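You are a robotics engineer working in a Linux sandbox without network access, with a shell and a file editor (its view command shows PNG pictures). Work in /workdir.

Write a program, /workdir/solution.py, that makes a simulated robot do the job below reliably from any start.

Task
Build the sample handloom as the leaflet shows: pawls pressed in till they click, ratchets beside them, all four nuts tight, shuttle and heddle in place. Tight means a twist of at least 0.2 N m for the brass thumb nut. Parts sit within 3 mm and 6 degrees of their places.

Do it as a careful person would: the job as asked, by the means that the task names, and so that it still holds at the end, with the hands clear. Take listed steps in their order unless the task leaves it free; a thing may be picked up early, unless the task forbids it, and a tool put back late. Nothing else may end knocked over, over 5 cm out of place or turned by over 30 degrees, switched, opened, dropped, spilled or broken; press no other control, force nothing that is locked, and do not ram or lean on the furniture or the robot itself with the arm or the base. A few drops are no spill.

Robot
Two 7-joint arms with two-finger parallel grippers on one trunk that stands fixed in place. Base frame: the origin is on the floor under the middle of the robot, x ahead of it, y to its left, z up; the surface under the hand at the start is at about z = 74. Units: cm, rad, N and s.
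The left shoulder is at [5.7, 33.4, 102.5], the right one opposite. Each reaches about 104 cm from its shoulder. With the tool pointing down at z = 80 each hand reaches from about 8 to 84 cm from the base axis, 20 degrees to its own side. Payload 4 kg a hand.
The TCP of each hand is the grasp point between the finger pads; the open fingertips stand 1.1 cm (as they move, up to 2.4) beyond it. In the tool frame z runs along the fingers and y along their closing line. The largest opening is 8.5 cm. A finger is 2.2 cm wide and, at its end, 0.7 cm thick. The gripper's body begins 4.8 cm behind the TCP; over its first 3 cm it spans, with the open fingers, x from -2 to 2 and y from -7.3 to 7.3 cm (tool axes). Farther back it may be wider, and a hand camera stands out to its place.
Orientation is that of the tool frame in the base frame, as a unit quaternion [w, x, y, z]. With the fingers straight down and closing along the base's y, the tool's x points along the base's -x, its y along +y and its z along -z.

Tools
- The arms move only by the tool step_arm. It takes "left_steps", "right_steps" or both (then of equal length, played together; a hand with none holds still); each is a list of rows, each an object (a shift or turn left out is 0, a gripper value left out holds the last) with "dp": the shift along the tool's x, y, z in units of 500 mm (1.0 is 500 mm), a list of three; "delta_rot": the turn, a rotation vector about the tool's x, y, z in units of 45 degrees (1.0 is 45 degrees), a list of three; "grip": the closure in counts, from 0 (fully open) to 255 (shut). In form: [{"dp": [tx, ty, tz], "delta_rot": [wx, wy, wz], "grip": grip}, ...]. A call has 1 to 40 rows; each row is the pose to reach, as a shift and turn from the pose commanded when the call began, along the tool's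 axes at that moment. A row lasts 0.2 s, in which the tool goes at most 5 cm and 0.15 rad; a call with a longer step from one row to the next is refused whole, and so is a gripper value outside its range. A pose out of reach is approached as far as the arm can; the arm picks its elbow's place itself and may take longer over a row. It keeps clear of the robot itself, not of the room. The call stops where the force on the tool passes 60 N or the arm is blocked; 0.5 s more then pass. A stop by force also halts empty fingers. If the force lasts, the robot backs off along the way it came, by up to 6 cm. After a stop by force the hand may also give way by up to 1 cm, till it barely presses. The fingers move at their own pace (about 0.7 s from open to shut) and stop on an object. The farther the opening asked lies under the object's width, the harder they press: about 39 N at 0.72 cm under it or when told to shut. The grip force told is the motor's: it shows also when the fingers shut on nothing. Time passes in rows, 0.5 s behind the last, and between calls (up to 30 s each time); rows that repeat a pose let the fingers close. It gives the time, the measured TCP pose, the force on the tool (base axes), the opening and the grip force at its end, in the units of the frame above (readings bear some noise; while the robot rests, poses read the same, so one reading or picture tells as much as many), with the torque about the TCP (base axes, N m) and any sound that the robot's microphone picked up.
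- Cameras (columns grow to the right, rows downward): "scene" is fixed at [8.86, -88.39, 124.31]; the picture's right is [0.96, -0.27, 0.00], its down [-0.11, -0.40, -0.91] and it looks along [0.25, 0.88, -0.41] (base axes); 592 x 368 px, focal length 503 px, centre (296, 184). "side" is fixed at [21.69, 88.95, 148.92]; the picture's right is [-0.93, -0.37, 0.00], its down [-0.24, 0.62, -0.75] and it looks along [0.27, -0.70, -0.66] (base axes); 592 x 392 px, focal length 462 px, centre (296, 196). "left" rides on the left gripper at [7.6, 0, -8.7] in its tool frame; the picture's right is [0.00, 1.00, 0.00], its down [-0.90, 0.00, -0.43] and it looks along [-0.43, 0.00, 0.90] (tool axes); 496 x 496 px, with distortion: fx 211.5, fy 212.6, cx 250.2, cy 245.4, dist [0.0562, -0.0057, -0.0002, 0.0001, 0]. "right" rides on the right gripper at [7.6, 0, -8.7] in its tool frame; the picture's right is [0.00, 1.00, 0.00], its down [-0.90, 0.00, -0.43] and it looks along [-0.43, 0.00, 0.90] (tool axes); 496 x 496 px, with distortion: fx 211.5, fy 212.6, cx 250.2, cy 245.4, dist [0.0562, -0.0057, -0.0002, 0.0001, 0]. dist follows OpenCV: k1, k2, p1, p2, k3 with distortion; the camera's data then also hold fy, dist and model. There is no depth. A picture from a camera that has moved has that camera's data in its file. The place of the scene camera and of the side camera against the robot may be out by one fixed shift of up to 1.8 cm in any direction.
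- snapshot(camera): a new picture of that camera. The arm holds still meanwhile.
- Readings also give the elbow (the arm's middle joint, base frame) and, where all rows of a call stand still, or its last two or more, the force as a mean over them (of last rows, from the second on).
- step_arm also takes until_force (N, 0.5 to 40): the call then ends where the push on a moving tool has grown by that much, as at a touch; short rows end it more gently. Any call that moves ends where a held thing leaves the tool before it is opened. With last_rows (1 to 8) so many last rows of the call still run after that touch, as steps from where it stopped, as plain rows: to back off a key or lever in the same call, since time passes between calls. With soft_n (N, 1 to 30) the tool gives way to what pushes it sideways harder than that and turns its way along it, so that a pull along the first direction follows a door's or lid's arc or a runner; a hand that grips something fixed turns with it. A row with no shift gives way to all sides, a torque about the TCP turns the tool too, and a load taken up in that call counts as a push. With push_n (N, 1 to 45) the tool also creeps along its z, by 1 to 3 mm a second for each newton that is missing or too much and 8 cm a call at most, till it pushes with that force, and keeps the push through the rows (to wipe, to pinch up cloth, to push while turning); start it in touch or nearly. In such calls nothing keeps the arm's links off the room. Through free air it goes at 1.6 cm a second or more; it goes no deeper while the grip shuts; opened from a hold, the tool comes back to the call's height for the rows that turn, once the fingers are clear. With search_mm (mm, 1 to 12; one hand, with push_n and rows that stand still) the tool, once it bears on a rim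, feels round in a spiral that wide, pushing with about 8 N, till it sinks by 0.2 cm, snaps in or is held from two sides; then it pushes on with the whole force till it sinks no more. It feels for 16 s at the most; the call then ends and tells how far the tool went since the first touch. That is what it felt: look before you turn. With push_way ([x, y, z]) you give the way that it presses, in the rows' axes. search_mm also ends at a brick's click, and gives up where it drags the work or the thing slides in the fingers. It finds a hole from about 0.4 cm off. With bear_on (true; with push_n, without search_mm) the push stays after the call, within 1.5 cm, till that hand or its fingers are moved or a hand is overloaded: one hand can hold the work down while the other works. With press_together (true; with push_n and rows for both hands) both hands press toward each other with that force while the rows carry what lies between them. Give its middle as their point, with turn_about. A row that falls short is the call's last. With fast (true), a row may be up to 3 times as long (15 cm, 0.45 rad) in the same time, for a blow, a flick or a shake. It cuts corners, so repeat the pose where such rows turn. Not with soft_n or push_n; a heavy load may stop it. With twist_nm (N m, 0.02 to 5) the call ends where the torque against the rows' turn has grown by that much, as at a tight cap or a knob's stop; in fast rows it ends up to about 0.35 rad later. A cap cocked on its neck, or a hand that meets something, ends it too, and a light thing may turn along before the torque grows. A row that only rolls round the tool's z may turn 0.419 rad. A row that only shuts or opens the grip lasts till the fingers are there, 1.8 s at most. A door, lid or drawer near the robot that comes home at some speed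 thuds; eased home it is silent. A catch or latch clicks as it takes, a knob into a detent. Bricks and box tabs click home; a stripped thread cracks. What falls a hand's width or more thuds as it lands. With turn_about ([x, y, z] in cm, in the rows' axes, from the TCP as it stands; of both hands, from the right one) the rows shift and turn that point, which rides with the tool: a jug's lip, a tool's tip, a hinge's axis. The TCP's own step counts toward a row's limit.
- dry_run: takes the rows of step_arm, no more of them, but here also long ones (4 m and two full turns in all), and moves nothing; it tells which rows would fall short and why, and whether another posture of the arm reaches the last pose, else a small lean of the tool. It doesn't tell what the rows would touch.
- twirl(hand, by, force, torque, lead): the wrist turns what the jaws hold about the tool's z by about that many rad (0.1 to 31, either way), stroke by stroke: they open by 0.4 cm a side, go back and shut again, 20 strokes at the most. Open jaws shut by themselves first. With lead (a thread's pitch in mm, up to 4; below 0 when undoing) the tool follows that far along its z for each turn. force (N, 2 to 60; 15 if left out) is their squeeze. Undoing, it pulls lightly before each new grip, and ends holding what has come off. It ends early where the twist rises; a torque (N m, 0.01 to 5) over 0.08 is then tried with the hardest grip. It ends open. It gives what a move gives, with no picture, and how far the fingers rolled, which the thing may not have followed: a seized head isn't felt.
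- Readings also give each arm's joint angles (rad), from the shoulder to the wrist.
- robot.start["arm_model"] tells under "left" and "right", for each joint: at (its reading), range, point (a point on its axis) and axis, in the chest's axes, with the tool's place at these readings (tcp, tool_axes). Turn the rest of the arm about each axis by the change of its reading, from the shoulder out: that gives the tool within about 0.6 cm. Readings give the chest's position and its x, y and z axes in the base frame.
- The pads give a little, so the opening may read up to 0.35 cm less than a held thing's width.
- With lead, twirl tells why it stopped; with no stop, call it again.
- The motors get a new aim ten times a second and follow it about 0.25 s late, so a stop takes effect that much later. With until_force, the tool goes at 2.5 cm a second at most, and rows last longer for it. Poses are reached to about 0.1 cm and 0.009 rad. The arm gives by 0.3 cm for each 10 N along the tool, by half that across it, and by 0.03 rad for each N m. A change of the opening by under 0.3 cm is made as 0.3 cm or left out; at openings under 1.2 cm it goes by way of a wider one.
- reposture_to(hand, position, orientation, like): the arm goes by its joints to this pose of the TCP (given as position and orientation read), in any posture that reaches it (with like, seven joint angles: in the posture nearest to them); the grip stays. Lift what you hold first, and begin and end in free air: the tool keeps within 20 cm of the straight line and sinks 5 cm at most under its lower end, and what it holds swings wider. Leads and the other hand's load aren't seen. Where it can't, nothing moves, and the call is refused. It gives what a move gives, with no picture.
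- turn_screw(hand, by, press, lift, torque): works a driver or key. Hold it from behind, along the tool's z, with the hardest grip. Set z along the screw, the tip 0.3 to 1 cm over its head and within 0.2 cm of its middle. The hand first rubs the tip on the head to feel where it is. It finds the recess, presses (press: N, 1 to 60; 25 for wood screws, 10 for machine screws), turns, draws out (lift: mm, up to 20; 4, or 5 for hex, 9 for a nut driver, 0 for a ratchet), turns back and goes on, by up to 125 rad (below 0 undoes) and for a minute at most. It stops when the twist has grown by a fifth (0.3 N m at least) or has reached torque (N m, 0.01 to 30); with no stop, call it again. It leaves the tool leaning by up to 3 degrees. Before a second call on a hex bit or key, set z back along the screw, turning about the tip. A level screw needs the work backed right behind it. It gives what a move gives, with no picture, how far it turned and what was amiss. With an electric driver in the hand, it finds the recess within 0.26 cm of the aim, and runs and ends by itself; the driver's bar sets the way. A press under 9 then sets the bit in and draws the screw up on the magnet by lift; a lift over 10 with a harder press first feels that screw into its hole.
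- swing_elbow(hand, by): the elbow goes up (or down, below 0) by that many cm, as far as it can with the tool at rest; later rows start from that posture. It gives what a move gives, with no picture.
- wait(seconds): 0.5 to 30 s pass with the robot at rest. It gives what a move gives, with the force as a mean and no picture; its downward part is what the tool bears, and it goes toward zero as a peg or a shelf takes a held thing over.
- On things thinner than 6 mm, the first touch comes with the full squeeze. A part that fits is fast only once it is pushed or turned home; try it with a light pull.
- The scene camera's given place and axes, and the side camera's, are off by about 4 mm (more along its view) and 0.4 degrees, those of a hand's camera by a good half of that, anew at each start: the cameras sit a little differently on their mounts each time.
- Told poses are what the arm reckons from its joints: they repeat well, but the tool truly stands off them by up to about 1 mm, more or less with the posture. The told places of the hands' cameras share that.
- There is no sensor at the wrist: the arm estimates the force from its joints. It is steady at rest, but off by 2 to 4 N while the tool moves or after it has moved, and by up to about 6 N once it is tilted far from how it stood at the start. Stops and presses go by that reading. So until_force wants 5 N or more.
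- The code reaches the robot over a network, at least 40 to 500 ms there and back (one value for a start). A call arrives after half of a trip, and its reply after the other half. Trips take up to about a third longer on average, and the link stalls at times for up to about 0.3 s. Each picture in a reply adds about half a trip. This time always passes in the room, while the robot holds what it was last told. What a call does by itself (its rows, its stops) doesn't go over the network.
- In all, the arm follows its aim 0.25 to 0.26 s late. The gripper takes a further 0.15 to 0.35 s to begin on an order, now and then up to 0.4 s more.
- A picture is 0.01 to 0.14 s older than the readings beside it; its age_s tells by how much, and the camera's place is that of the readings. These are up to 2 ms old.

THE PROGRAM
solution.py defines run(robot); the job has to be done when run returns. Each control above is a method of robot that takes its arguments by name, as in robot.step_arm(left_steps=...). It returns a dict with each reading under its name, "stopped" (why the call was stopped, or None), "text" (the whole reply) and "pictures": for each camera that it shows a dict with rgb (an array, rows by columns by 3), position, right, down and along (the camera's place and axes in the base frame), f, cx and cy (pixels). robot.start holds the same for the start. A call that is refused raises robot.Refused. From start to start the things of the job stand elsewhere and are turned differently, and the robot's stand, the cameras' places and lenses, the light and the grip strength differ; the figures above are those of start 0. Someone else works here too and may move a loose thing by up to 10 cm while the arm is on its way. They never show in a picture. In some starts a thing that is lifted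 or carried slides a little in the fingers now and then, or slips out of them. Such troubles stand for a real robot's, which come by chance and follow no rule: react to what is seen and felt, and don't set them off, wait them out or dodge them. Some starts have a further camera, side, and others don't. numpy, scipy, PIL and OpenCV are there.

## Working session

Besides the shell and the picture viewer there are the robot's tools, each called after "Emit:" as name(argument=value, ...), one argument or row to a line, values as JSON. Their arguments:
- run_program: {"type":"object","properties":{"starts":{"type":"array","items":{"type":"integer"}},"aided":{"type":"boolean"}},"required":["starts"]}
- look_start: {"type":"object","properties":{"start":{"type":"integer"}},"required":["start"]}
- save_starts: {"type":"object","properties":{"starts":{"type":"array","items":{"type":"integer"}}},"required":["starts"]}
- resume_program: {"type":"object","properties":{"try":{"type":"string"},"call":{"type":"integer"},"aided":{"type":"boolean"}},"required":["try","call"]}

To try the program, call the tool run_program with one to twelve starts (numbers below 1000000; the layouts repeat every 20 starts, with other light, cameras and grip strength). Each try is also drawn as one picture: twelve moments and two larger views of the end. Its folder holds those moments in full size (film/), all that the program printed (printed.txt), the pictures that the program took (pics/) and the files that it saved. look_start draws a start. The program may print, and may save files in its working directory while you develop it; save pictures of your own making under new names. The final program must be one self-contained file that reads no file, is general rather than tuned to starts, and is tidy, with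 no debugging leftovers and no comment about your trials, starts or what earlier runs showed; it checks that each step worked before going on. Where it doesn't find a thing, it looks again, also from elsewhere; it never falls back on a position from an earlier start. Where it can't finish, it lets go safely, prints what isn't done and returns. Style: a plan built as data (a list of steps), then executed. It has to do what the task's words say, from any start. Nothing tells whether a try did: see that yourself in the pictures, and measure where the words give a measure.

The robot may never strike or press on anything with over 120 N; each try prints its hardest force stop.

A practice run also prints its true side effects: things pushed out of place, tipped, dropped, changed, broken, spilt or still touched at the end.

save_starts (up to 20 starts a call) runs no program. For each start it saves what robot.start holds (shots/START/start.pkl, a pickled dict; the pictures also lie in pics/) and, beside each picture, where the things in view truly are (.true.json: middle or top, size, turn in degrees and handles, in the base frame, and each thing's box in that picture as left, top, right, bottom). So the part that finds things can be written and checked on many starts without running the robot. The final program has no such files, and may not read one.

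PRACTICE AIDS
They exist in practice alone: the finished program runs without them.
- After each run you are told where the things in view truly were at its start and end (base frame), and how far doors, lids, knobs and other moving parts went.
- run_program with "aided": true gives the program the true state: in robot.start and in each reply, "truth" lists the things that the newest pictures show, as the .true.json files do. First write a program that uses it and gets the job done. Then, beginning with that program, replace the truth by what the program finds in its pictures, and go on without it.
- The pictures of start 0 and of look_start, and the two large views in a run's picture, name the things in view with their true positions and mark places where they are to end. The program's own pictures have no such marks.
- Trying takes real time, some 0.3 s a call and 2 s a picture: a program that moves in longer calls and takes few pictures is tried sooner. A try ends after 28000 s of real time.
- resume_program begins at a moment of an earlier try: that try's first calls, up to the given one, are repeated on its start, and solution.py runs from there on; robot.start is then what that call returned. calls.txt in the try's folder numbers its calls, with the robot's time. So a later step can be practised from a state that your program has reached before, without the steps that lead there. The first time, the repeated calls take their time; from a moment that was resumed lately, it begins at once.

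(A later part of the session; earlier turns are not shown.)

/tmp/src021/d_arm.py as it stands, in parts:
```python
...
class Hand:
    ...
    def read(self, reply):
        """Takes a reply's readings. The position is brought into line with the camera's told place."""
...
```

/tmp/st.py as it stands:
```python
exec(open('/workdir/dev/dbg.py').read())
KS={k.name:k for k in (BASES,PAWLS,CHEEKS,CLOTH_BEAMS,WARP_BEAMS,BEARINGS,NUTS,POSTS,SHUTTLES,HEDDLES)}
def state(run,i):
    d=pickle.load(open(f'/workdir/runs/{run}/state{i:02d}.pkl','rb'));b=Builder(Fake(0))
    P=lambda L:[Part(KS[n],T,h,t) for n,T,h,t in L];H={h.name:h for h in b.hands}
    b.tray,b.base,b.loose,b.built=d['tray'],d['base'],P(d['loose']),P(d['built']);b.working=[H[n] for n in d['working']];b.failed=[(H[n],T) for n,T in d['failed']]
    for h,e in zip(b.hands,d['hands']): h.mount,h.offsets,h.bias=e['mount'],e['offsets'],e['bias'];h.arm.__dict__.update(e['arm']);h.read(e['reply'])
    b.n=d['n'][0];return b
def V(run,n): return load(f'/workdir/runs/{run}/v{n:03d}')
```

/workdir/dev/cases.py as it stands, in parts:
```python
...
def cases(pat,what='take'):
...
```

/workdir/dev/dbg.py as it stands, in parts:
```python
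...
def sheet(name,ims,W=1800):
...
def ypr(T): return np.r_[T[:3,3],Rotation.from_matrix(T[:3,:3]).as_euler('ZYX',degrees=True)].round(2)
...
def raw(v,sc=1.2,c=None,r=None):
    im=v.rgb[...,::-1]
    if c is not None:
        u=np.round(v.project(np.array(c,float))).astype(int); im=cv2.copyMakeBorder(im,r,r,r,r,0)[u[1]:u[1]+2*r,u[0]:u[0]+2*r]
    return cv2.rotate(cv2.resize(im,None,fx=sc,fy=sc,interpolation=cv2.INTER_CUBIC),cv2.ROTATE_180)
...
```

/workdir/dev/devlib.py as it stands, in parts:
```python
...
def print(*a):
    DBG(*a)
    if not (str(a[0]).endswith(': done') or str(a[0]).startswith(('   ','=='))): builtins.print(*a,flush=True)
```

```bash
cd /workdir && cat src/d_arm.py src/h_plan.py
```

```text
# ---------------------------------------------------------------- arms

class Trouble(Exception):
    """A step did not go as meant."""


class Slipped(Trouble):
    """A part has left the fingers before its time."""


class Lost(Trouble):
    """A part is nowhere to be seen."""


class Unfinished(Exception):
    """The job cannot go on."""


DOWN = turn(Y, 180)
CAMERA = shift(7.574, 0, -8.765) @ turn(Z, 90) @ turn(X, -25.48)
WRIST_POINT = (0, 0, -30.95)
WIDE = 8.5


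class Kinematics:
    """One arm's joints, from the model that the robot gives."""

    def __init__(self, model, chest, side):
        self.zero, self.limits = np.array(model["at"]), np.array(model["range"])
        self.points = apply(chest, model["point"])
        self.axes = unit(np.array(model["axis"])) @ chest[:3, :3].T
        self.tool = chest @ frame(model["tcp"], *model["tool_axes"][1:])
        self.side, self.shoulder = side, self.points[1]

    def forward(self, q):
        """The tool's pose and the points and axes of the joints."""
        R, p, points, axes = np.eye(3), np.zeros(3), [], []
        for point, axis, angle in zip(self.points, self.axes, q - self.zero):
            points.append(R @ point + p)
            axes.append(R @ axis)
            R = R @ cv2.Rodrigues(axis * angle)[0]
            p = points[-1] - R @ point
        T = shift(p)
        T[:3, :3] = R
        return T @ self.tool, np.array(points), np.array(axes)

    def solve(self, T, q, rounds=30, elbow=None):
        """The joints nearest to q that reach T, with the third joint held at elbow if that is given."""
        q = np.array(q, float)
        free = np.ones(7)
        if elbow is not None:
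            q[2], free[2] = elbow, 0
        for _ in range(rounds):
            now, points, axes = self.forward(q)
            error = np.r_[now[:3, :3] @ cv2.Rodrigues(now[:3, :3].T @ T[:3, :3])[0][:, 0], (T - now)[:3, 3] / 30]
            if norm(error) < 2e-3:
                return q
            J = np.r_[axes.T, np.cross(axes, now[:3, 3] - points).T / 30] * free
            step = J.T @ np.linalg.solve(J @ J.T + 1e-3 * np.eye(6), error)
            q += step * min(1, 0.6 / norm(step))
            q[3] = max(q[3], 0.1)
        return None

    def margin(self, q):
        """How far the joints are from their limits and from a stretched arm, in rad."""
        return -1 if q is None else min((q - self.limits[:, 0]).min(), (self.limits[:, 1] - q).min(), q[3] - 0.12)

    def spans(self, T):
        """Whether the arm is long enough for a tool pose, and the hand then clear of the other shoulder."""
        ends = apply(T, (WRIST_POINT, (0, 0, 0)))
        apart = norm((ends - self.shoulder * (1, -1, 1))[:, :2], axis=1).min()
        return 26 < norm(ends[0] - self.shoulder) < 73.2 and apart > 30

    def posture(self, T, wanted=0.15):
        """Easy joint angles for a tool pose, elbow up and a little out; None if it is out of reach."""
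        if not self.spans(T):
            return None
        wrist = apply(T, WRIST_POINT) - self.shoulder
        bearing = np.arctan2(wrist[1], wrist[0]) * -self.side
        for elbow in (-0.6, -1.1, 0.0, -1.6):
            q = self.solve(T, (bearing - 0.1, 0.8, elbow, 1.4, 0.4, 1.2, 0.0), elbow=elbow)
            if q is not None:
                q = (q + np.pi) % (2 * np.pi) - np.pi
                if self.margin(q) > wanted:
                    return q
        return None

    def track(self, poses, q):
        """The joints at the end of a path and the least margin on the way."""
        least = 9
        for T in poses:
            q = self.solve(T, q, 10)
            least = min(least, self.margin(q))
            if q is None:
                break
        return q, least


def between(A, B, step_cm, step_deg=7.5):
    """Poses from just after A up to B."""
    distance, angle = gap(A, B)
    count = max(1, int(np.ceil(max(distance / step_cm, angle / step_deg))))
    return [blend(A, B, k / count) for k in range(1, count + 1)]


def lean_of(T):
    """The least turn that takes a tool from straight down to the way it points, as a rotation vector."""
    return unit(np.cross(-Z, T[:3, 2])) * np.radians(tilt_of(-T[:3, 2]))


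class Hand:
    """One arm with its gripper and camera, and the latest readings of them."""

    def __init__(self, robot, name):
        self.robot, self.name, self.side = robot, name, 1 if name == "left" else -1
        start = robot.start
        chest = frame(start["chest position"], *start["chest axes"][1:])
        self.arm = Kinematics(start["arm_model"][name], chest, self.side)
        self.mount = np.eye(4)
        self.offsets, self.bias, self.clicked = [np.zeros(3)], np.zeros(3), False
        self.read(start)

    def read(self, reply):
        """Takes a reply's readings. The position is brought into line with the camera's told place."""
        w, x, y, z = reply[self.name + "_orientation"]
        self.told = shift(reply[self.name + "_position"]) @ spin(Rotation.from_quat([x, y, z, w]).as_rotvec())
        self.pose = shift(np.median(self.offsets[-12:], axis=0) + self.bias) @ self.told
        self.joints = np.array(reply[self.name + "_joint angles"])
        self.opening = reply[self.name + "_grip_width"]
        self.force = np.array(reply[self.name + "_wrist_force"])
        self.clicked |= any(sound in reply.get("text", "").partition("heard")[2] for sound in ("snap", "click"))
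        self.reply = reply

    def look(self):
        view = View(self.robot.snapshot(camera=self.name)["pictures"][self.name], self.mount)
        self.offsets.append((view.told @ inv(CAMERA) - self.told)[:3, 3])
        view.told[:3, 3] += self.bias
        self.pose = view.told @ inv(CAMERA)
        view.blockers = gripper(self.opening).moved(self.pose)
        return view

    def correct(self, step, views):
        """Shifts this arm's reckoning of the room, also in the pictures that it has taken."""
        self.bias = self.bias + step
        for T in [self.pose] + [view.told for view in views]:
            T[:3, 3] += step

    def call(self, control, **arguments):
        try:
            self.read(getattr(self.robot, control)(**arguments))
        except self.robot.Refused as refusal:
            raise Trouble(f"the {self.name} arm refuses a move ({refusal})") from refusal
        return self.reply

    def play(self, poses, opening=None, **options):
        """Takes the tool through the poses, one a row. Returns why it was stopped, or None."""
        for first in range(0, len(poses), 40):
            rows = [{"dp": list(apply(inv(self.pose), T[:3, 3]) / 50),
                     "delta_rot": list(rotvec_between(self.pose, T) / (np.pi / 4))} for T in poses[first:first + 40]]
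            if opening is not None:
                rows[0]["grip"] = int(np.clip(round(255 * (1 - opening / WIDE)), 0, 255))
            self.call("step_arm", **{self.name + "_steps": rows}, **options)
            if self.reply["stopped"] or gap(self.pose, poses[first:first + 40][-1])[0] > 0.8:
                return self.reply["stopped"] or "fell short"
        return None

    def move(self, T, step_cm=4.0, **options):
        return self.play(between(self.pose, T, step_cm), **options)

    def lift(self, rise):
        return self.move(shift(0, 0, rise) @ self.pose, 1.0)

    def draw_back(self, distance):
        return self.move(self.pose @ shift(0, 0, -distance), 1.5)

    def stay(self, rows=1, opening=None, **options):
        return self.play([self.pose] * rows, opening, **options)

    def grip(self, opening):
        self.stay(1, opening)

    def press(self, force, rows=5, **options):
        """Pushes straight down with a force, whichever way the tool points."""
        self.stay(rows, push_n=force, push_way=list(-self.pose[2, :3]), **options)

    def reposture(self, T, joints):
        x, y, z, w = Rotation.from_matrix(T[:3, :3]).as_quat()
        self.call("reposture_to", hand=self.name, position=list(T[:3, 3]), orientation=[w, x, y, z], like=list(joints))

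    def crossing(self, start, goal, joints):
        """A path round the shoulder to the goal, turning the way that the wrist allows."""
        hub = self.arm.shoulder[:2]
        a, b = (complex(*(T[:2, 3] - hub)) for T in (start, goal))
        sweep = np.angle(b / a)
        change = goal[:3, :3] @ start[:3, :3].T
        yaw = np.arctan2(change[1, 0] - change[0, 1], change[0, 0] + change[1, 1])
        by_joints = -self.side * (joints - self.joints)[[0, 2, 4, 6]] @ (1, -0.7, 0.7, 1)
        yaw += 2 * np.pi * round((by_joints - yaw) / (2 * np.pi))
        lean, final = (spin(lean_of(T)) for T in (start, goal))
        level, aim = inv(lean) @ start, inv(final) @ goal
        rest = (spin(-yaw * Z) @ aim @ inv(level))[:2, 0]
        yaw += np.arctan2(rest[1], rest[0])
        length = np.hypot(abs(abs(b) - abs(a)) + abs(sweep) * max(abs(a), abs(b)), goal[2, 3] - start[2, 3])
        count = int(max(length / 4, (abs(yaw) + norm(rotvec_between(lean, final))) / 0.13)) + 1
        path = []
        for share in np.arange(1, count + 1) / count:
            T = blend(lean, final, share) @ spin(share * yaw * Z) @ level
            point = (abs(a) + share * (abs(b) - abs(a))) * np.exp(1j * (np.angle(a) + share * sweep))
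            T[:3, 3] = hub[0] + point.real, hub[1] + point.imag, start[2, 3] + share * (goal[2, 3] - start[2, 3])
            path.append(T)
        return path


# ---------------------------------------------------------------- choosing grasps

STANDOFF = 4.0
LET_GO = 0.8
NEVER = 1e3


@dataclass(eq=False)
class Grasp:
    """The tool's pose in a held part's frame, and the poses from which closing the fingers leads to it."""
    hold: Hold
    tool: np.ndarray
    approaches: np.ndarray
    cost: float


@functools.lru_cache(None)
def grasps_of(kind):
    """All grasps of a kind in which only the pads meet it."""
    out = []
    for hold in kind.holds:
        points, extra = hand_skin(round(hold.width + LET_GO, 1))
        pivot = shift(0, 0, finger_tip(hold.width) - 0.7)
        for side, around, (rank, bite) in itertools.product(SIDES, turns(hold.axis, 15), enumerate(hold.bites)):
            way = around[:3, :3] @ np.roll(hold.axis, 1)
            tool = frame(hold.point + way * (bite - finger_tip(hold.width)), side * hold.axis, way)
            if kind.shape.solids.room(apply(tool, points), extra) > 0.15:
                askew = [tool @ pivot @ turn(X, 10 * s) @ inv(pivot) for s in SIDES if kind is not BASES]
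                askew = [T for T in askew if kind.shape.solids.room(apply(T, points), extra) > 0.08]
                out.append(Grasp(hold, tool, np.array([tool] + askew), hold.cost + 0.4 * rank))
    return out


@dataclass
class Move:
    """One hand's carrying of a part from its start to its end pose."""
    cost: float
    hand: Hand = None
    grasp: Grasp = None
    start: np.ndarray = None
    approach: np.ndarray = None
    opening: float = 0.0
    end: np.ndarray = None


def leaning(tools, easy, most):
    """The cost of each tool pose's lean from straight down."""
    lean = np.degrees(np.arccos(np.clip(-tools[:, 2, 2], -1, 1)))
    return np.where(lean < most, (lean / easy) ** 1.5, NEVER)


def turning(tools, T):
    """The turn from T to each tool pose, in half turns."""
    return np.arccos(np.clip((np.einsum("nij,ij->n", tools[:, :3, :3], T[:3, :3]) - 1) / 2, -1, 1)) / np.pi


class Planner:
    """Finds the easiest move of one part among the things that stand round it."""

    def __init__(self, bench, part, *ignored):
        self.bench, self.part, self.solids = bench, part, bench.solids(part, *ignored)
        self.known = {}

    def strain(self, hand, T, rise):
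        """The cost for an arm of holding the tool here, and of coming down to it."""
        joints = hand.arm.posture(T, 0.08)
        if joints is None or hand.arm.posture(shift(0, 0, rise + 0.5) @ T, 0.08) is None:
            return NEVER
        stretch = 3 * max(0, 0.7 - joints[3]) + 2 * max(0, 0.4 - hand.arm.margin(joints))
        return stretch + 1.5 * self.bench.failures_at(hand, T)

    def crowding(self, T, opening):
        """The cost of how near the open hand comes to other things, here and on its way in."""
        points, extra = hand_skin(round(opening, 1))
        room = self.solids.room(apply(T, points[::7]), extra[::7], 0.5)
        for back in (0, 2, STANDOFF):
            if room < 0.06:
                break
            room = min(room, self.solids.room(apply(T @ shift(0, 0, -back), points), extra, 0.5))
        return NEVER if room < 0.06 else 8 * max(0, 0.33 - room)

    def stance(self, hand, T, openings, rise):
        """The cost of a tool pose with the best of the openings, and that opening."""
        if not hand.arm.spans(T):
            return NEVER, None
        key = np.round(T + 1e-4, 2).tobytes(), openings, rise
            self.known[key] = min((self.crowding(T, opening) + 0.3 * rank, opening) for rank, opening in enumerate(openings))
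        cost, opening = self.known[key]
        if cost < NEVER and (hand, key) not in self.known:
            self.known[hand, key] = cost + self.strain(hand, T, rise)
        return self.known.get((hand, key), NEVER), opening

    def easiest(self, hand, tools, costs, openings, rise, limit):
        """Which of the tool poses is cheapest, given what each costs at the least."""
        best = limit, None, None
        for i in np.argsort(costs):
            if costs[i] >= best[0] - 0.05:
                break
            cost, opening = self.stance(hand, tools[i], openings, rise)
            if costs[i] + cost < best[0]:
                best = costs[i] + cost, i, opening
        return best

    def best_move(self, ends=None, end_costs=0, entry=0, easy=30, most=56, limit=25):
        """The cheapest move to one of the end poses, where the tool may lean easily and at most by so many degrees.

        Without end poses, the cheapest way just to take the part.
        """
        kind, best = self.part.kind, Move(limit)
        if ends is not None and not len(ends):
            return best
        starts, options = self.part.pose @ np.array(kind.twins), []
        for grasp in grasps_of(kind):
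            picks = (starts[None] @ grasp.approaches[:, None]).reshape(-1, 4, 4)
            first = leaning(picks, 30, 62) + 1.5 * (np.arange(len(picks)) >= len(starts))
            second = np.zeros(1) if ends is None else leaning(ends @ grasp.tool, easy, most) + end_costs
            options.append((grasp.cost + first.min() + second.min(), grasp, picks, first, second))
        for least, grasp, picks, first, second in sorted(options, key=lambda option: option[0]):
            if least >= best.cost - 0.05:
                break
            width = grasp.hold.width
            for hand in self.bench.hands:
                spent = grasp.cost + 0.4 * (hand not in self.bench.working)
                cost, i, opening = self.easiest(hand, picks, first + 0.3 * turning(picks, hand.pose),
                                                (width + 1.4, width + 0.8), STANDOFF, best.cost - spent - second.min())
                if i is None:
                    continue
                way, twin = divmod(i, len(starts))
                move = Move(spent + cost, hand, grasp, starts[twin], grasp.approaches[way], opening)
                if ends is not None:
                    puts = ends @ grasp.tool
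                    cost, j, _ = self.easiest(hand, puts, second + 0.8 * turning(puts, picks[i]),
                                              (width + LET_GO,), entry + 1.5, best.cost - move.cost)
                    if j is None:
                        continue
                    move.cost, move.end = move.cost + cost, ends[j]
                best = move
        return best

    def can_take(self):
        return self.best_move().hand is not None

    def to_seat(self, seat, limit=25):
        kind = self.part.kind
        if kind is NUTS and tilt_of(self.part.pose[:3, 2]) > 2:
            return Move(NEVER)
        return self.best_move(seat @ np.array(kind.twins), 0, kind.entry, 15, 2 if kind is NUTS else 56, limit)

    def resting_places(self, bound_for, rests, keep_off=0):
        """Free poses on the felt that the hands at the part and at its goal can both reach, with their costs."""
        kind, tray, here = self.part.kind, self.bench.tray, self.part.pose[:3, 3]
        spots = apply(tray, [(x, y, -BASE_THICK) for x in np.arange(-18, 12, 1.5) for y in np.arange(-42, 40, 2.0)])
        things = self.solids.floors(False)
        free = things.distance(spots + 0.5 * Z)
        costs = np.maximum(0, 5 - free) / 5 + np.maximum(0, 12 - things.distance(spots + 7 * Z)) / 8
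        costs += (norm(spots - here, axis=1) + norm(spots - bound_for, axis=1)) / 120
        costs += 2 * (norm(spots - self.bench.base[:3, 3], axis=1) < 12)
        for point, weight in ((here, 0.05), (bound_for, 0.3)):
            shoulder = min((hand.arm.shoulder for hand in self.bench.hands), key=lambda at: norm(at - point))
            costs += weight * np.maximum(0, np.abs(norm((spots - shoulder)[:, :2], axis=1) - 48) - 17)
        for _, before in self.bench.failed:
            costs += 1.5 * (norm((spots - before[:3, 3])[:, :2], axis=1) < 4)
        ends, end_costs, taken = [], [], []
        for i in np.argsort(costs):
            if free[i] < 2 or norm(spots[i] - here) < keep_off or any(norm(spots[i] - other) < 6 for other in taken):
                continue
            count = len(ends)
            for around, (rest, cost) in itertools.product(turns(Z, 30), rests):
                T = tray @ around @ rest
                T[:3, 3] = spots[i] - Z * (kind.shape.skin @ T[2, :3]).min()
                skin = apply(T, kind.shape.skin)
                if things.room(skin) > 1 and BOARD.moved(tray).distance(skin * (1, 1, 0) + Z * (TABLE_Z + 0.4)).max() < -0.39:
                    ends.append(T)
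                    end_costs.append(costs[i] + cost)
            if len(ends) > count:
                taken.append(spots[i])
            if len(taken) == 9:
                break
        return np.array(ends), np.array(end_costs) - min(end_costs, default=0)

    def to_felt(self, seat):
        """A move that sets the part down the right way up, or else so that a next move can do that."""
        kind, tilt = self.part.kind, tilt_of(self.part.pose[:3, 2])
        rests = [(np.eye(4), 0)]
        if kind is NUTS:
            rests += [(turn(Y, angle), abs(angle) / 15) for angle in (-30, -15, 15, 30)]
        elif tilt > 125:
            rests += [(rest, 2) for rest in kind.rests[1:5]]
        elif tilt > 55 and not self.part.handled:
            rests += [(levelled(kind, shift(-self.part.pose[:3, 3]) @ self.part.pose)[0], 5)]
        ends, costs = self.resting_places(seat[:3, 3], rests)
        best = Move(NEVER)
        for tried in range(60):
            move = self.best_move(ends, costs, 1)
            if move.hand is None or move.cost >= best.cost or tried > 5 and best.hand is not None:
                break
            then = Planner(self.bench, Part(kind, kind.tidied(levelled(kind, move.end)[0])), self.part)
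            onward = then.to_seat(seat, 14)
            if onward.hand is None and tilt_of(then.part.pose[:3, 2]) > 55:
                onward = then.best_move(*then.resting_places(seat[:3, 3], rests[:1]), 1)
                onward.cost += 5
            if onward.hand is not None:
                move.cost += onward.cost
                best = min(best, move, key=lambda option: option.cost)
            costs = costs + [NEVER * np.allclose(end, move.end) for end in ends]
        return best

    def out_of_the_way(self):
        return self.best_move(*self.resting_places(self.part.pose[:3, 3], [(np.eye(4), 0)], 9), 1)
```

```bash
cd /workdir && cat dev/show.sh; cat dev/cases.py; cat dev/dbg.py | head -80; cat dev/log.py; cat dev/res.sh
```

```text
show () 
{ 
    awk "/== state$2/,/== state$3/" runs/*$1/log.txt | sed 's/^    \[\(v[0-9]*\) c[0-9]*\]/\1/' | grep -v '^  ref\|^  bottom\|^time' | cut -c1-${4:-170} | awk '/^v[0-9]+$/{if(!p)printf "%s-",$0; p=$0; next} {if(p)printf "%s ",p; p=""; print}'
}
exec(open('/workdir/dev/st.py').read())
import re
def pose_of(a): 
    T=shift(a[:3]);T[:3,:3]=Rotation.from_euler('ZYX',a[3:6],degrees=True).as_matrix();return T
def cases(pat,what='take'):
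    "yields run, state no, kind, view numbers (since the move before), pose"
    for d in sorted(_g.glob('/workdir/runs/'+pat)):
        f=d+'/log.txt' if os.path.exists(d+'/log.txt') else d+'/printed.txt';R=d.split('/')[-1];i=None;vs=[]
        for l in open(f):
            if l.startswith('== state'): i=int(l[8:10]);vs=[]
            elif l.startswith('    [v'): vs.append(int(l[6:9]))
            elif l.startswith('examined'): kind=KS[l[9:l.index('[')-1]]
            elif l.startswith('  '+what) and i is not None:
                yield R,i,kind,list(vs),pose_of(np.array(l[l.index('[')+1:l.index(']')].split(),float))
import glob as _g, pickle, sys, os, time, resource
for _f in sorted(_g.glob('/workdir/src/[a-y]_*.py')): exec(compile(open(_f).read(),_f,'exec'))
np.set_printoptions(precision=3,suppress=True,linewidth=170)
CAMT=frame([7.6,0,-8.7],[-0.9022,0,-0.4313],[-0.4313,0,0.9022])
def oldview(f,mount=None,opening=8.52):
    pic=pickle.load(open(f+'.pkl','rb'))['pic']; v=View(pic,mount)
    v.blockers=(gripper(opening)).moved(v.told@inv(CAMT)); v.name=f.split('/')[-1]; return v
def draw(view,items,others=Solids(),sc=3,crop=True,size=None,reach=2):
    im=cv2.resize(view.rgb[...,::-1],None,fx=sc,fy=sc,interpolation=cv2.INTER_CUBIC); allp=[]
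    for shape,T in items:
        e=match_edges(view,shape,T,others,reach); allp.append(view.project(apply(T,shape.skin)))
        for p,m,s in zip(e.pixels,e.misses,e.strengths):
            c=(0,255,0) if s*np.exp(-0.5*(m/0.8)**2)>0.5 else (255,255,0)
            cv2.circle(im,tuple(np.round(((p+0.5)*sc-0.5)*16).astype(int)),14,c,-1,cv2.LINE_AA,4)
    if crop and allp:
        a=np.concatenate(allp); lo=np.clip(a.min(0)-12,0,480);hi=np.clip(a.max(0)+12,16,496)
        im=im[int(lo[1]*sc):int(hi[1]*sc),int(lo[0]*sc):int(hi[0]*sc)]
    im=cv2.rotate(im,cv2.ROTATE_180)
    if size:
        k=size/max(im.shape[:2]); im=cv2.resize(im,None,fx=k,fy=k,interpolation=cv2.INTER_AREA if k<1 else cv2.INTER_CUBIC)
    return im
def sheet(name,ims,W=1800):
    rows=[];cur=[]
    for im in ims:
        im=im[:,:W]
        if sum(i.shape[1] for i in cur)+im.shape[1]>W: rows.append(cur);cur=[]
        cur.append(im)
    rows.append(cur);out=[]
    for r in rows:
        h=max(i.shape[0] for i in r); a=np.hstack([cv2.copyMakeBorder(i,0,h-len(i),0,0,0) for i in r]); out.append(a)
    w=max(a.shape[1] for a in out)
    cv2.imwrite('/workdir/v/'+name+'.png',np.vstack([cv2.copyMakeBorder(a,0,0,0,w-a.shape[1],0) for a in out]))
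def lines(views,shape,T,others=Solids(),reach=3,minn=8,thr=0.05):
    "per straight model edge: how far it should move (part frame)"
    G={}
    for v in views:
        e=match_edges(v,shape,T,others,reach); P=apply(inv(T),e.points);S=e.slopes@T[:3,:3]
        for p,s,m,w in zip(P,S,e.misses,e.strengths):
            a=np.argmin(abs(s)); 
            if abs(s[a])>0.02*norm(s) or w<0.5 or (shape.solids.is_rod.any() and shape.solids[shape.solids.is_rod].distance(p)[0]<0.01): continue
            k=('xyz'[a],)+tuple(np.round(np.delete(p,a),2)+0.0); G.setdefault(k,[]).append((*np.delete(s,a),m))
    for k in sorted(G):
        A=np.array(G[k])
        if len(A)<minn: continue
        w=np.ones(len(A))
        for _ in range(10):
            N=(A[:,:2].T*w)@A[:,:2]+np.eye(2)*20;x=np.linalg.solve(N,(A[:,:2].T*w)@A[:,2]);r=A[:,2]-A[:,:2]@x;w=1/(1+(r/0.5)**2)
        if (abs(x)>thr).any(): print(k[0],np.array(k[1:]),'->',(np.array(k[1:])+x).round(2),'n',len(A),'sd',np.sqrt(np.diag(inv(N))).round(2),'r %.2f'%np.median(abs(r)))
def ypr(T): return np.r_[T[:3,3],Rotation.from_matrix(T[:3,:3]).as_euler('ZYX',degrees=True)].round(2)
PIC=dict(f=211.5,fy=212.6,cx=250.2,cy=245.4,dist=(0.0562,-0.0057))
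def load(f):
    d=pickle.load(open(f if f.endswith('.pkl') else f+'.pkl','rb')); T=d['told']
    v=View(dict(PIC,rgb=cv2.imdecode(d['rgb'],1),position=T[:3,3],down=T[:3,1],along=T[:3,2]),d['mount'],Solids(*d['blockers'])); v.d=d; return v
def raw(v,sc=1.2,c=None,r=None):
    im=v.rgb[...,::-1]
    if c is not None:
        u=np.round(v.project(np.array(c,float))).astype(int); im=cv2.copyMakeBorder(im,r,r,r,r,0)[u[1]:u[1]+2*r,u[0]:u[0]+2*r]
    return cv2.rotate(cv2.resize(im,None,fx=sc,fy=sc,interpolation=cv2.INTER_CUBIC),cv2.ROTATE_180)
def ortho(view,o,u,v,nu,nv,S=40,g=1):
    a=(np.arange(int(nu*S))+0.5)/S-nu/2;b=nv/2-(np.arange(int(nv*S))+0.5)/S
    A,B=np.meshgrid(a,b);W=np.array(o,float)+A[...,None]*np.array(u,float)+B[...,None]*np.array(v,float)
    uv=view.project(W).astype(np.float32)
    im=cv2.remap(view.rgb,uv[...,0],uv[...,1],cv2.INTER_CUBIC)[...,::-1].copy()
    ks=[k for k in range(-int(nu/2),int(nu/2)+1) if k%g==0];js=[k for k in range(-int(nv/2),int(nv/2)+1) if k%g==0]
    for k in ks:
        x=int((k+nu/2)*S); cv2.putText(im,str(k),(x-6,12),0,0.35,(0,255,255),1)
        for j in js: y=int((nv/2-j)*S); im[max(y-1,0):y+1,max(x-1,0):x+1]=(0,255,0)
    for j in js: cv2.putText(im,str(j),(2,int((nv/2-j)*S)+4),0,0.35,(0,255,255),1)
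    return im
def DBG(*a): pass
class Fake:
    def __init__(s,k): s.start=pickle.load(open(f'/workdir/shots/{k}/start.pkl','rb'))
_n=[0,0];_G={}
_look=Hand.look
def look(s):
    v=_look(s);_n[0]+=1;b=_G.get('b');keep(v,'v%03d'%_n[0],tool=s.pose,hand=s.name,opening=s.opening,truth=_G.get('truth'),base=b and b.base,held=b and b.held and (b.held.kind.name,b.held.pose));print('    [v%03d c%d]'%(_n[0],_n[1]));return v
Hand.look=look
class Counted:
    def __init__(s,r): s.r=r;s.start=r.start;s.Refused=r.Refused
    def __getattr__(s,k):
        f=getattr(s.r,k)
        def g(**a):
            _n[1]+=1;rep=f(**a);_G['truth']=rep.get('truth')
            if 'heard' in rep['text'] or rep.get('stopped') and not ('until_force' in a or 'push_n' in a or k=='twirl') or 'short' in rep['text']: print('    !c%d'%_n[1],k,brief(rep)[:260])
            return rep
        return g
_K={k.name:k for k in (BASES,PAWLS,CHEEKS,CLOTH_BEAMS,WARP_BEAMS,BEARINGS,NUTS,POSTS,SHUTTLES,HEDDLES)}
def _dump(b,i):
    _G['b']=b
    P=lambda L:[(p.kind.name,p.pose,p.handled,p.troubles) for p in L]
    pickle.dump(dict(i=i,n=list(_n),tray=b.tray,base=b.base,loose=P(b.loose),built=P(b.built),working=[h.name for h in b.working],
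        failed=[(h.name,T) for h,T in b.failed],hands=[dict(mount=h.mount,offsets=h.offsets,bias=h.bias,arm=h.arm.__dict__,reply={k:v for k,v in h.reply.items() if k not in('pictures','arm_model','truth')}) for h in b.hands]),open('state%02d.pkl'%i,'wb'))
    print('== state%02d at call %d'%(i,_n[1]))
def _restore(b,d):
    P=lambda L:[Part(_K[n],T,h,t) for n,T,h,t in L];H={h.name:h for h in b.hands}
    b.tray,b.base,b.loose,b.built=d['tray'],d['base'],P(d['loose']),P(d['built']);b.working=[H[n] for n in d['working']];b.failed=[(H[n],T) for n,T in d['failed']]
    for h,e in zip(b.hands,d['hands']): h.mount,h.offsets,h.bias=e['mount'],e['offsets'],e['bias'];h.arm.__dict__.update(e['arm']);h.read(e['reply'])
_install=Builder.install
def install(s,step):
    _dump(s,PLAN.index(step) if step in PLAN else 99);return _install(s,step)
Builder.install=install
_run=run
RESUME=None
def run(robot):
    if RESUME:
        d=pickle.load(open(RESUME,'rb'));_n[:]=d['n'];c=Counted(robot);c.start=pickle.load(open('/workdir/shots/0/start.pkl','rb'))
        Builder.survey=lambda s:_restore(s,d);Builder.draw_base_near=lambda s:None;del PLAN[:d['i']]
        i0=d['i'];Builder.install=lambda s,step:(_dump(s,i0+PLAN.index(step)),_install(s,step))[1]
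        return _run(c)
    _run(Counted(robot))
#!/bin/bash
# res.sh RUN NN : build a solution.py that resumes from runs/RUN/stateNN.pkl
cd /workdir; echo "RESUME='/workdir/runs/$1/state$2.pkl'" > /tmp/res.py; dev/mk.sh dev/log.py /tmp/res.py $3; grep "== state$2" runs/$1/log.txt
```

```bash
cd /workdir && for s in 64 67 69 72 75 68 73; do echo "== $s"; awk '/shuttle: done/{f=1} f' runs/021_start$s/log.txt | cut -c1-200 | head -24; done
```

```text
== 64
shuttle: done
time 1754.20 cpu 69.40 MB 265
== state17 at call 639
    [v179 c642]
    [v180 c644]
examined heddle [44.6 25.64 79.19 89.81 0.07 -0.01] 0.59 2
    [v181 c647]
examined heddle [44.58 25.63 79.14 89.79 0.12 0] 0.62 3
move heddle left True 0.55 [44.58 25.64 84.59 179.79 0 -179.88] [44.59 -2.5 92.05 89.83 0 180] (0 0 3.70) 2.60
    [v182 c649]
  take left [44.57 25.62 79.13 -90.16 -0.12 0.01] by [0.01 0 -0.01 0.04 0 0] 0.62 0.67 118
  held 1.20 [0.04 0.02 0.01 0.07 -0.22 0.22] [-1 2 -1.7]
  ref
    [v183 c653]
    [v184 c658]
  in hand ([0 0 0] 0.70) 43
  base [44.59 -2.44 76.4 -0.2] by [-0.01 0.06 -0.03] 0.62 1042
  lowered [-0.04 -0.02 -0.09] [-1.5 0.2 3.8]
    [v185 c664]
  base [44.56 -2.47 76.4 -0.19] by [-0.02 -0.02 0.01] 0.60 1023
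    [v186 c666]
  base [44.61 -2.48 76.4 -0.33] by [0.05 -0.01 -0.14] 0.65 1286
  confirm [-0.09 -0.47 0.16] [-0.04 0.04 -0.07] 0.57 430
heddle: done
== 67
shuttle: done
time 1656.70 cpu 55.68 MB 270
== state17 at call 594
    [v165 c598]
    [v166 c600]
examined heddle [44.68 30.47 79.16 90.35 -0.02 0.01] 0.61 2
    [v167 c602]
examined heddle [44.65 30.46 79.13 90.3 -0.05 -0.02] 0.62 3
move heddle left True 0.54 [44.65 30.46 84.58 -179.7 0.02 179.95] [44.28 1.36 92.05 -91.29 0 180] (0 0 3.70) 2.60
    [v168 c604]
  take left [44.66 30.46 79.12 -89.66 0.05 0.02] by [0 0.01 -0.01 0.04 0 0] 0.61 0.59 118
  held 1.21 [-0.02 0 0 -0.01 -0.1 0.05] [1.1 1 1.6]
  ref
    [v169 c608]
    [v170 c613]
  in hand ([0 0 0] 0.72) 49
  base [44.28 1.39 76.4 -1.25] by [0 0.03 0.04] 0.60 1304
  lowered [0.03 -0.03 -0.07] [-0.3 2.5 2.1]
    [v171 c619]
  base [44.23 1.45 76.4 -1.22] by [-0.05 0.05 0.03] 0.62 1284
    [v172 c621]
  base [44.26 1.38 76.4 -1.14] by [0.03 -0.06 0.08] 0.67 1268
  confirm [0.05 -0.73 -0.01] [0.15 -0.08 -0.11] 0.66 429
heddle: done
== 69
shuttle: done
time 1642.90 cpu 64.50 MB 273
== state17 at call 597
    [v168 c601]
    [v169 c603]
examined heddle [49.58 35.33 79.08 89.93 -0.01 0] 0.69 2
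move heddle left True 0.55 [49.58 35.33 84.53 -0.07 0 -179.99] [49.35 7.14 92.05 -89.82 0 -180] (0 0 3.70) 2.60
    [v170 c605]
  take left [49.58 35.32 79.07 89.9 -0.01 0] by [-0.01 0 -0.01 -0.03 0 0] 0.72 0.82 116
  held 1.20 [0.01 -0.02 0 0.02 -0.23 -0.47] [2.7 1.8 0.7]
  ref
    [v171 c609]
    [v172 c614]
  in hand ([0 0 0] 0.70) 52
  base [49.43 7.09 76.4 0.16] by [0.08 -0.05 -0.02] 0.66 1261
  lowered [0.02 -0.01 -0.15] [-0.3 1.5 4.5]
    [v173 c620]
  base [49.42 7.06 76.4 0.13] by [-0.01 -0.03 -0.02] 0.68 1220
    [v174 c622]
  base [49.42 7.09 76.4 0.18] by [0 0.03 0.04] 0.71 1285
  confirm [-0.05 -0.7 0.01] [0.05 0.02 -0.08] 0.71 428
heddle: done
time 1693.00 cpu 65.60 MB 273
== 72
shuttle: done
time 1805.90 cpu 61.04 MB 265
== state17 at call 659
    [v180 c662]
    [v181 c664]
examined heddle [59.85 30.21 79.34 90.11 0 -0.01] 0.56 2
    [v182 c666]
examined heddle [59.77 30.23 79.22 90.11 -0.01 0.05] 0.57 3
move heddle left True 0.55 [59.77 30.23 84.67 0.11 0.05 -179.99] [59.49 2.44 92.05 -89.33 0 -180] (0 0 3.70) 2.60
    [v183 c668]
  take left [59.75 30.24 79.22 90.17 -0.01 0.05] by [0.01 0.01 0 0.06 0 0] 0.54 0.72 116
  held 1.21 [-0.05 0.04 -0.06 0.17 -0.29 0.22] [0.5 1 -0.8]
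  ref
    [v184 c672]
    [v185 c677]
  in hand ([0 0 0] 0.73) 55
  base [59.41 2.38 76.4 0.89] by [-0.08 -0.06 0.23] 0.60 1313
  lowered [0.02 -0.03 -0.01] [-0.2 0.9 4.1]
    [v186 c683]
  base [59.43 2.4 76.4 0.87] by [0.01 0.02 -0.02] 0.61 1252
    [v187 c685]
  base [59.48 2.39 76.4 0.9] by [0.06 -0.02 0.03] 0.65 1264
  confirm [0.02 -0.6 -0.01] [0.03 -0.01 -0.11] 0.70 430
heddle: done
== 75
shuttle: done
time 2007.00 cpu 61.46 MB 273
== state17 at call 701
    [v192 c705]
    [v193 c707]
examined heddle [64.4 40.47 79.15 89.89 -0.02 0.02] 0.59 2
    [v194 c709]
examined heddle [64.39 40.46 79.14 89.87 0.04 0.02] 0.61 3
move heddle left True 0.55 [64.39 40.46 84.59 -0.13 0.02 179.96] [61.18 14.84 92.05 -89.77 0 180] (0 0 3.70) 2.60
    [v195 c711]
  take left [64.4 40.47 79.14 89.92 0.04 0.02] by [0.01 -0.01 0 0.05 0 0] 0.63 0.80 118
  held 1.20 [0.11 -0.06 -0.03 0.26 0.25 0.38] [3 -3 2.1]
  ref
    [v196 c715]
    [v197 c720]
  in hand ([0 0 0] 0.63) 56
  base [61.22 14.84 76.4 0.27] by [0.05 0.01 0.04] 0.62 1281
  lowered [0.02 -0.03 -0.08] [1.4 -3.5 0.2]
    [v198 c726]
  base [61.2 14.85 76.4 0.28] by [-0.02 0.01 0.01] 0.61 1264
    [v199 c728]
  base [61.19 14.78 76.4 0.25] by [-0.02 -0.07 -0.03] 0.65 1277
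  confirm [-0.25 -0.5 -0.15] [0.03 -0.06 -0.08] 0.72 428
heddle: done
== 68
shuttle: done
time 2004.90 cpu 68.25 MB 271
== state17 at call 732
    [v205 c737]
    [v206 c739]
examined heddle [64.58 25.49 79.12 90.25 0.04 0.01] 0.63 2
move heddle left True 0.82 [64.58 25.49 84.57 -179.75 -0.01 -179.96] [63.13 -1.59 92.05 -91.08 0 -180] (0 0 3.70) 2.60
    [v207 c741]
  take left [64.6 25.48 79.12 -89.74 -0.04 -0.01] by [0.01 0.02 0 0.02 0 0] 0.64 0.63 116
  held 1.20 [0 0.03 0.04 -0.2 -0.01 -0.15] [-0.4 -0.3 2]
  ref
    [v208 c745]
    [v209 c750]
  in hand ([0 0 0] 0.63) 43
  base [63.15 -1.55 76.4 -0.72] by [0.02 0.04 0.36] 0.66 1234
  lowered [0.03 0.03 2.29] [-1 1.6 0]
  pushed [-0.02 -0.09 1.83]
  searched [-0.01 0.41 -1.81] the left tool went since the first touch: [0.06, 0.16, -3.31] | stopped in row 3 (left hand): it sank and bears again, or is held from two sides; the commanded pose is no
    [v210 c758]
  base [63.16 -1.61 76.4 -0.71] by [0.01 -0.06 0.01] 0.65 1210
    [v211 c760]
  base [63.13 -1.61 76.4 -0.66] by [-0.03 0 0.05] 0.60 1435
  confirm [0.44 -0.04 0.71] [-0.04 1.8 0.06] 0.34 405
    [v212 c762]
== 73
shuttle: done
time 1706.20 cpu 67.33 MB 273
== state17 at call 634
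    [v179 c638]
    [v180 c640]
examined heddle [49.72 35.73 79.25 90.29 -0.08 -0.03] 0.61 2
    [v181 c642]
examined heddle [49.67 35.74 79.17 90.24 0 -0.06] 0.64 3
move heddle left True 0.55 [49.66 35.74 84.62 0.24 -0.06 180] [49.7 7.6 92.05 89.82 0 -180] (0 0 3.70) 2.60
    [v182 c644]
  take left [49.68 35.75 79.17 90.26 0.01 -0.06] by [0.01 -0.01 0 0.02 0 0] 0.63 0.75 118
  held 1.19 [0.01 -0.03 0.03 -0.2 -0.52 0.12] [2.1 1.1 0.2]
  ref
    [v183 c648]
    [v184 c653]
  in hand ([0 0 0] 0.73) 55
  base [49.69 7.59 76.4 0.02] by [-0.01 -0.01 0.2] 0.68 1090
  lowered [0.02 0.06 1.7] [1.4 0.5 0.4]
  pushed [0.07 -0.04 1.71]
  searched [0.03 -1.29 -2.65] the left tool went since the first touch: [0.01, -0.47, -4.4] | stopped in row 3 (left hand): it sank and bears again, or is held from two sides; the commanded pose is no
    [v185 c661]
  base [49.72 7.58 76.4 0.05] by [0.02 -0.01 0.03] 0.67 1087
    [v186 c663]
  base [49.75 7.54 76.4 0.04] by [0.03 -0.04 -0.01] 0.64 1467
```

```bash
cd /workdir && cat > /tmp/a.py <<'E'
exec(open('/workdir/dev/cases.py').read())
ims=[]
for R,ns in (('021_start68',(208,209,210)),('021_start73',(183,184,185))):
    for n in ns:
        v=V(R,n); ims.append(raw(v,1.2))
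        print(R,n,ypr(v.d['tool']))
        for t in v.d['truth'] or []:
            if 'heddle' in t['name'] or 'base' in t['name'] or 'post' in t['name']: print('   ',{k:t[k] for k in t if k in('name','middle','turn','top','size')})
sheet('a',ims)
E
python3 /tmp/a.py; cat dev/st.py; cat dev/hist.py
```

```text
021_start68 208 [  64.61   25.53   84.54 -179.56    0.02  179.86]
    {'name': 'heddle block', 'size': [2.0, 3.6, 5.4]}
    {'name': 'heddle block', 'size': [2.0, 3.6, 5.4]}
    {'name': 'rigid heddle', 'size': [23.9, 1.2, 8.8]}
021_start68 209 [ 63.02  -1.62  97.   -91.06  -0.13 179.77]
    {'name': 'heddle block', 'size': [2.0, 3.6, 5.4]}
    {'name': 'heddle block', 'size': [2.0, 3.6, 5.4]}
    {'name': 'rigid heddle', 'size': [23.9, 1.2, 8.8]}
021_start68 210 [ 63.17  -1.72  94.2  -91.06   3.3  179.69]
    {'name': 'heddle block', 'size': [2.0, 3.6, 5.4]}
    {'name': 'heddle block', 'size': [2.0, 3.6, 5.4]}
    {'name': 'rigid heddle', 'size': [23.9, 1.2, 8.8]}
021_start73 183 [  49.68   35.78   84.61    0.43    0.3  -179.77]
    {'name': 'heddle block', 'size': [2.0, 3.6, 5.4]}
    {'name': 'heddle block', 'size': [2.0, 3.6, 5.4]}
    {'name': 'rigid heddle', 'size': [23.9, 1.2, 8.8]}
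021_start73 184 [ 49.74   7.69  96.99  90.24   0.55 179.87]
    {'name': 'heddle block', 'size': [2.0, 3.6, 5.4]}
    {'name': 'heddle block', 'size': [2.0, 3.6, 5.4]}
    {'name': 'rigid heddle', 'size': [23.9, 1.2, 8.8]}
021_start73 185 [  49.81    7.66   93.23   90.26    8.81 -179.96]
    {'name': 'heddle block', 'size': [2.0, 3.6, 5.4]}
    {'name': 'heddle block', 'size': [2.0, 3.6, 5.4]}
    {'name': 'rigid heddle', 'size': [23.9, 1.2, 8.8]}
exec(open('/workdir/dev/dbg.py').read())
KS={k.name:k for k in (BASES,PAWLS,CHEEKS,CLOTH_BEAMS,WARP_BEAMS,BEARINGS,NUTS,POSTS,SHUTTLES,HEDDLES)}
def state(run,i):
    d=pickle.load(open(f'/workdir/runs/{run}/state{i:02d}.pkl','rb'));b=Builder(Fake(0))
    P=lambda L:[Part(KS[n],T,h,t) for n,T,h,t in L];H={h.name:h for h in b.hands}
    b.tray,b.base,b.loose,b.built=d['tray'],d['base'],P(d['loose']),P(d['built']);b.working=[H[n] for n in d['working']];b.failed=[(H[n],T) for n,T in d['failed']]
    for h,e in zip(b.hands,d['hands']): h.mount,h.offsets,h.bias=e['mount'],e['offsets'],e['bias'];h.arm.__dict__.update(e['arm']);h.read(e['reply'])
    b.n=d['n'][0];return b
def V(run,n): return load(f'/workdir/runs/{run}/v{n:03d}')
"hist.py RUN [name] : when things truly changed place while not held"
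exec(open('/workdir/dev/cases.py').read())
for d in sorted(_g.glob('/workdir/runs/'+sys.argv[1])):
  R=d.split('/')[-1];known=[];print(R);st={};i=-1
  for l in open(d+'/log.txt'):
    if l.startswith('== state'): i=int(l[8:10])
    if l.startswith('    [v'): st[int(l[6:9])]=i
  for f in sorted(_g.glob(d+'/v[0-9]*.pkl')):
    D=pickle.load(open(f,'rb'));n=int(f[-7:-4])
    for t in D['truth'] or []:
        if len(sys.argv)>2 and sys.argv[2] not in t['name']: continue
        c=np.array(t['centre'])
        if D['held'] and norm(apply(D['tool'],D['held'][1][:3,3])-c)<3: continue
        if c[2]>78 and D['base'] is not None and norm((c-D['base'][:3,3])[:2])<19: continue
        same=[k for k in known if k['name']==t['name']]
        k=min(same,key=lambda k:norm(k['centre']-c),default=None)
        if k is None or norm(k['centre']-c)>0.4 or abs(k['tilt']-t['tilt'])>5 and 'beam' not in t['name']:
            if st.get(n,0)>=0: print('  v%03d s%02d'%(n,st.get(n,-1)),t['name'],c.round(1),t['yaw'],t['tilt'],'from',k and (np.round(k['centre'],1),k['tilt'],'v%d'%k['n']))
            known.append(dict(t,n=n))
        else: k['n']=n
```

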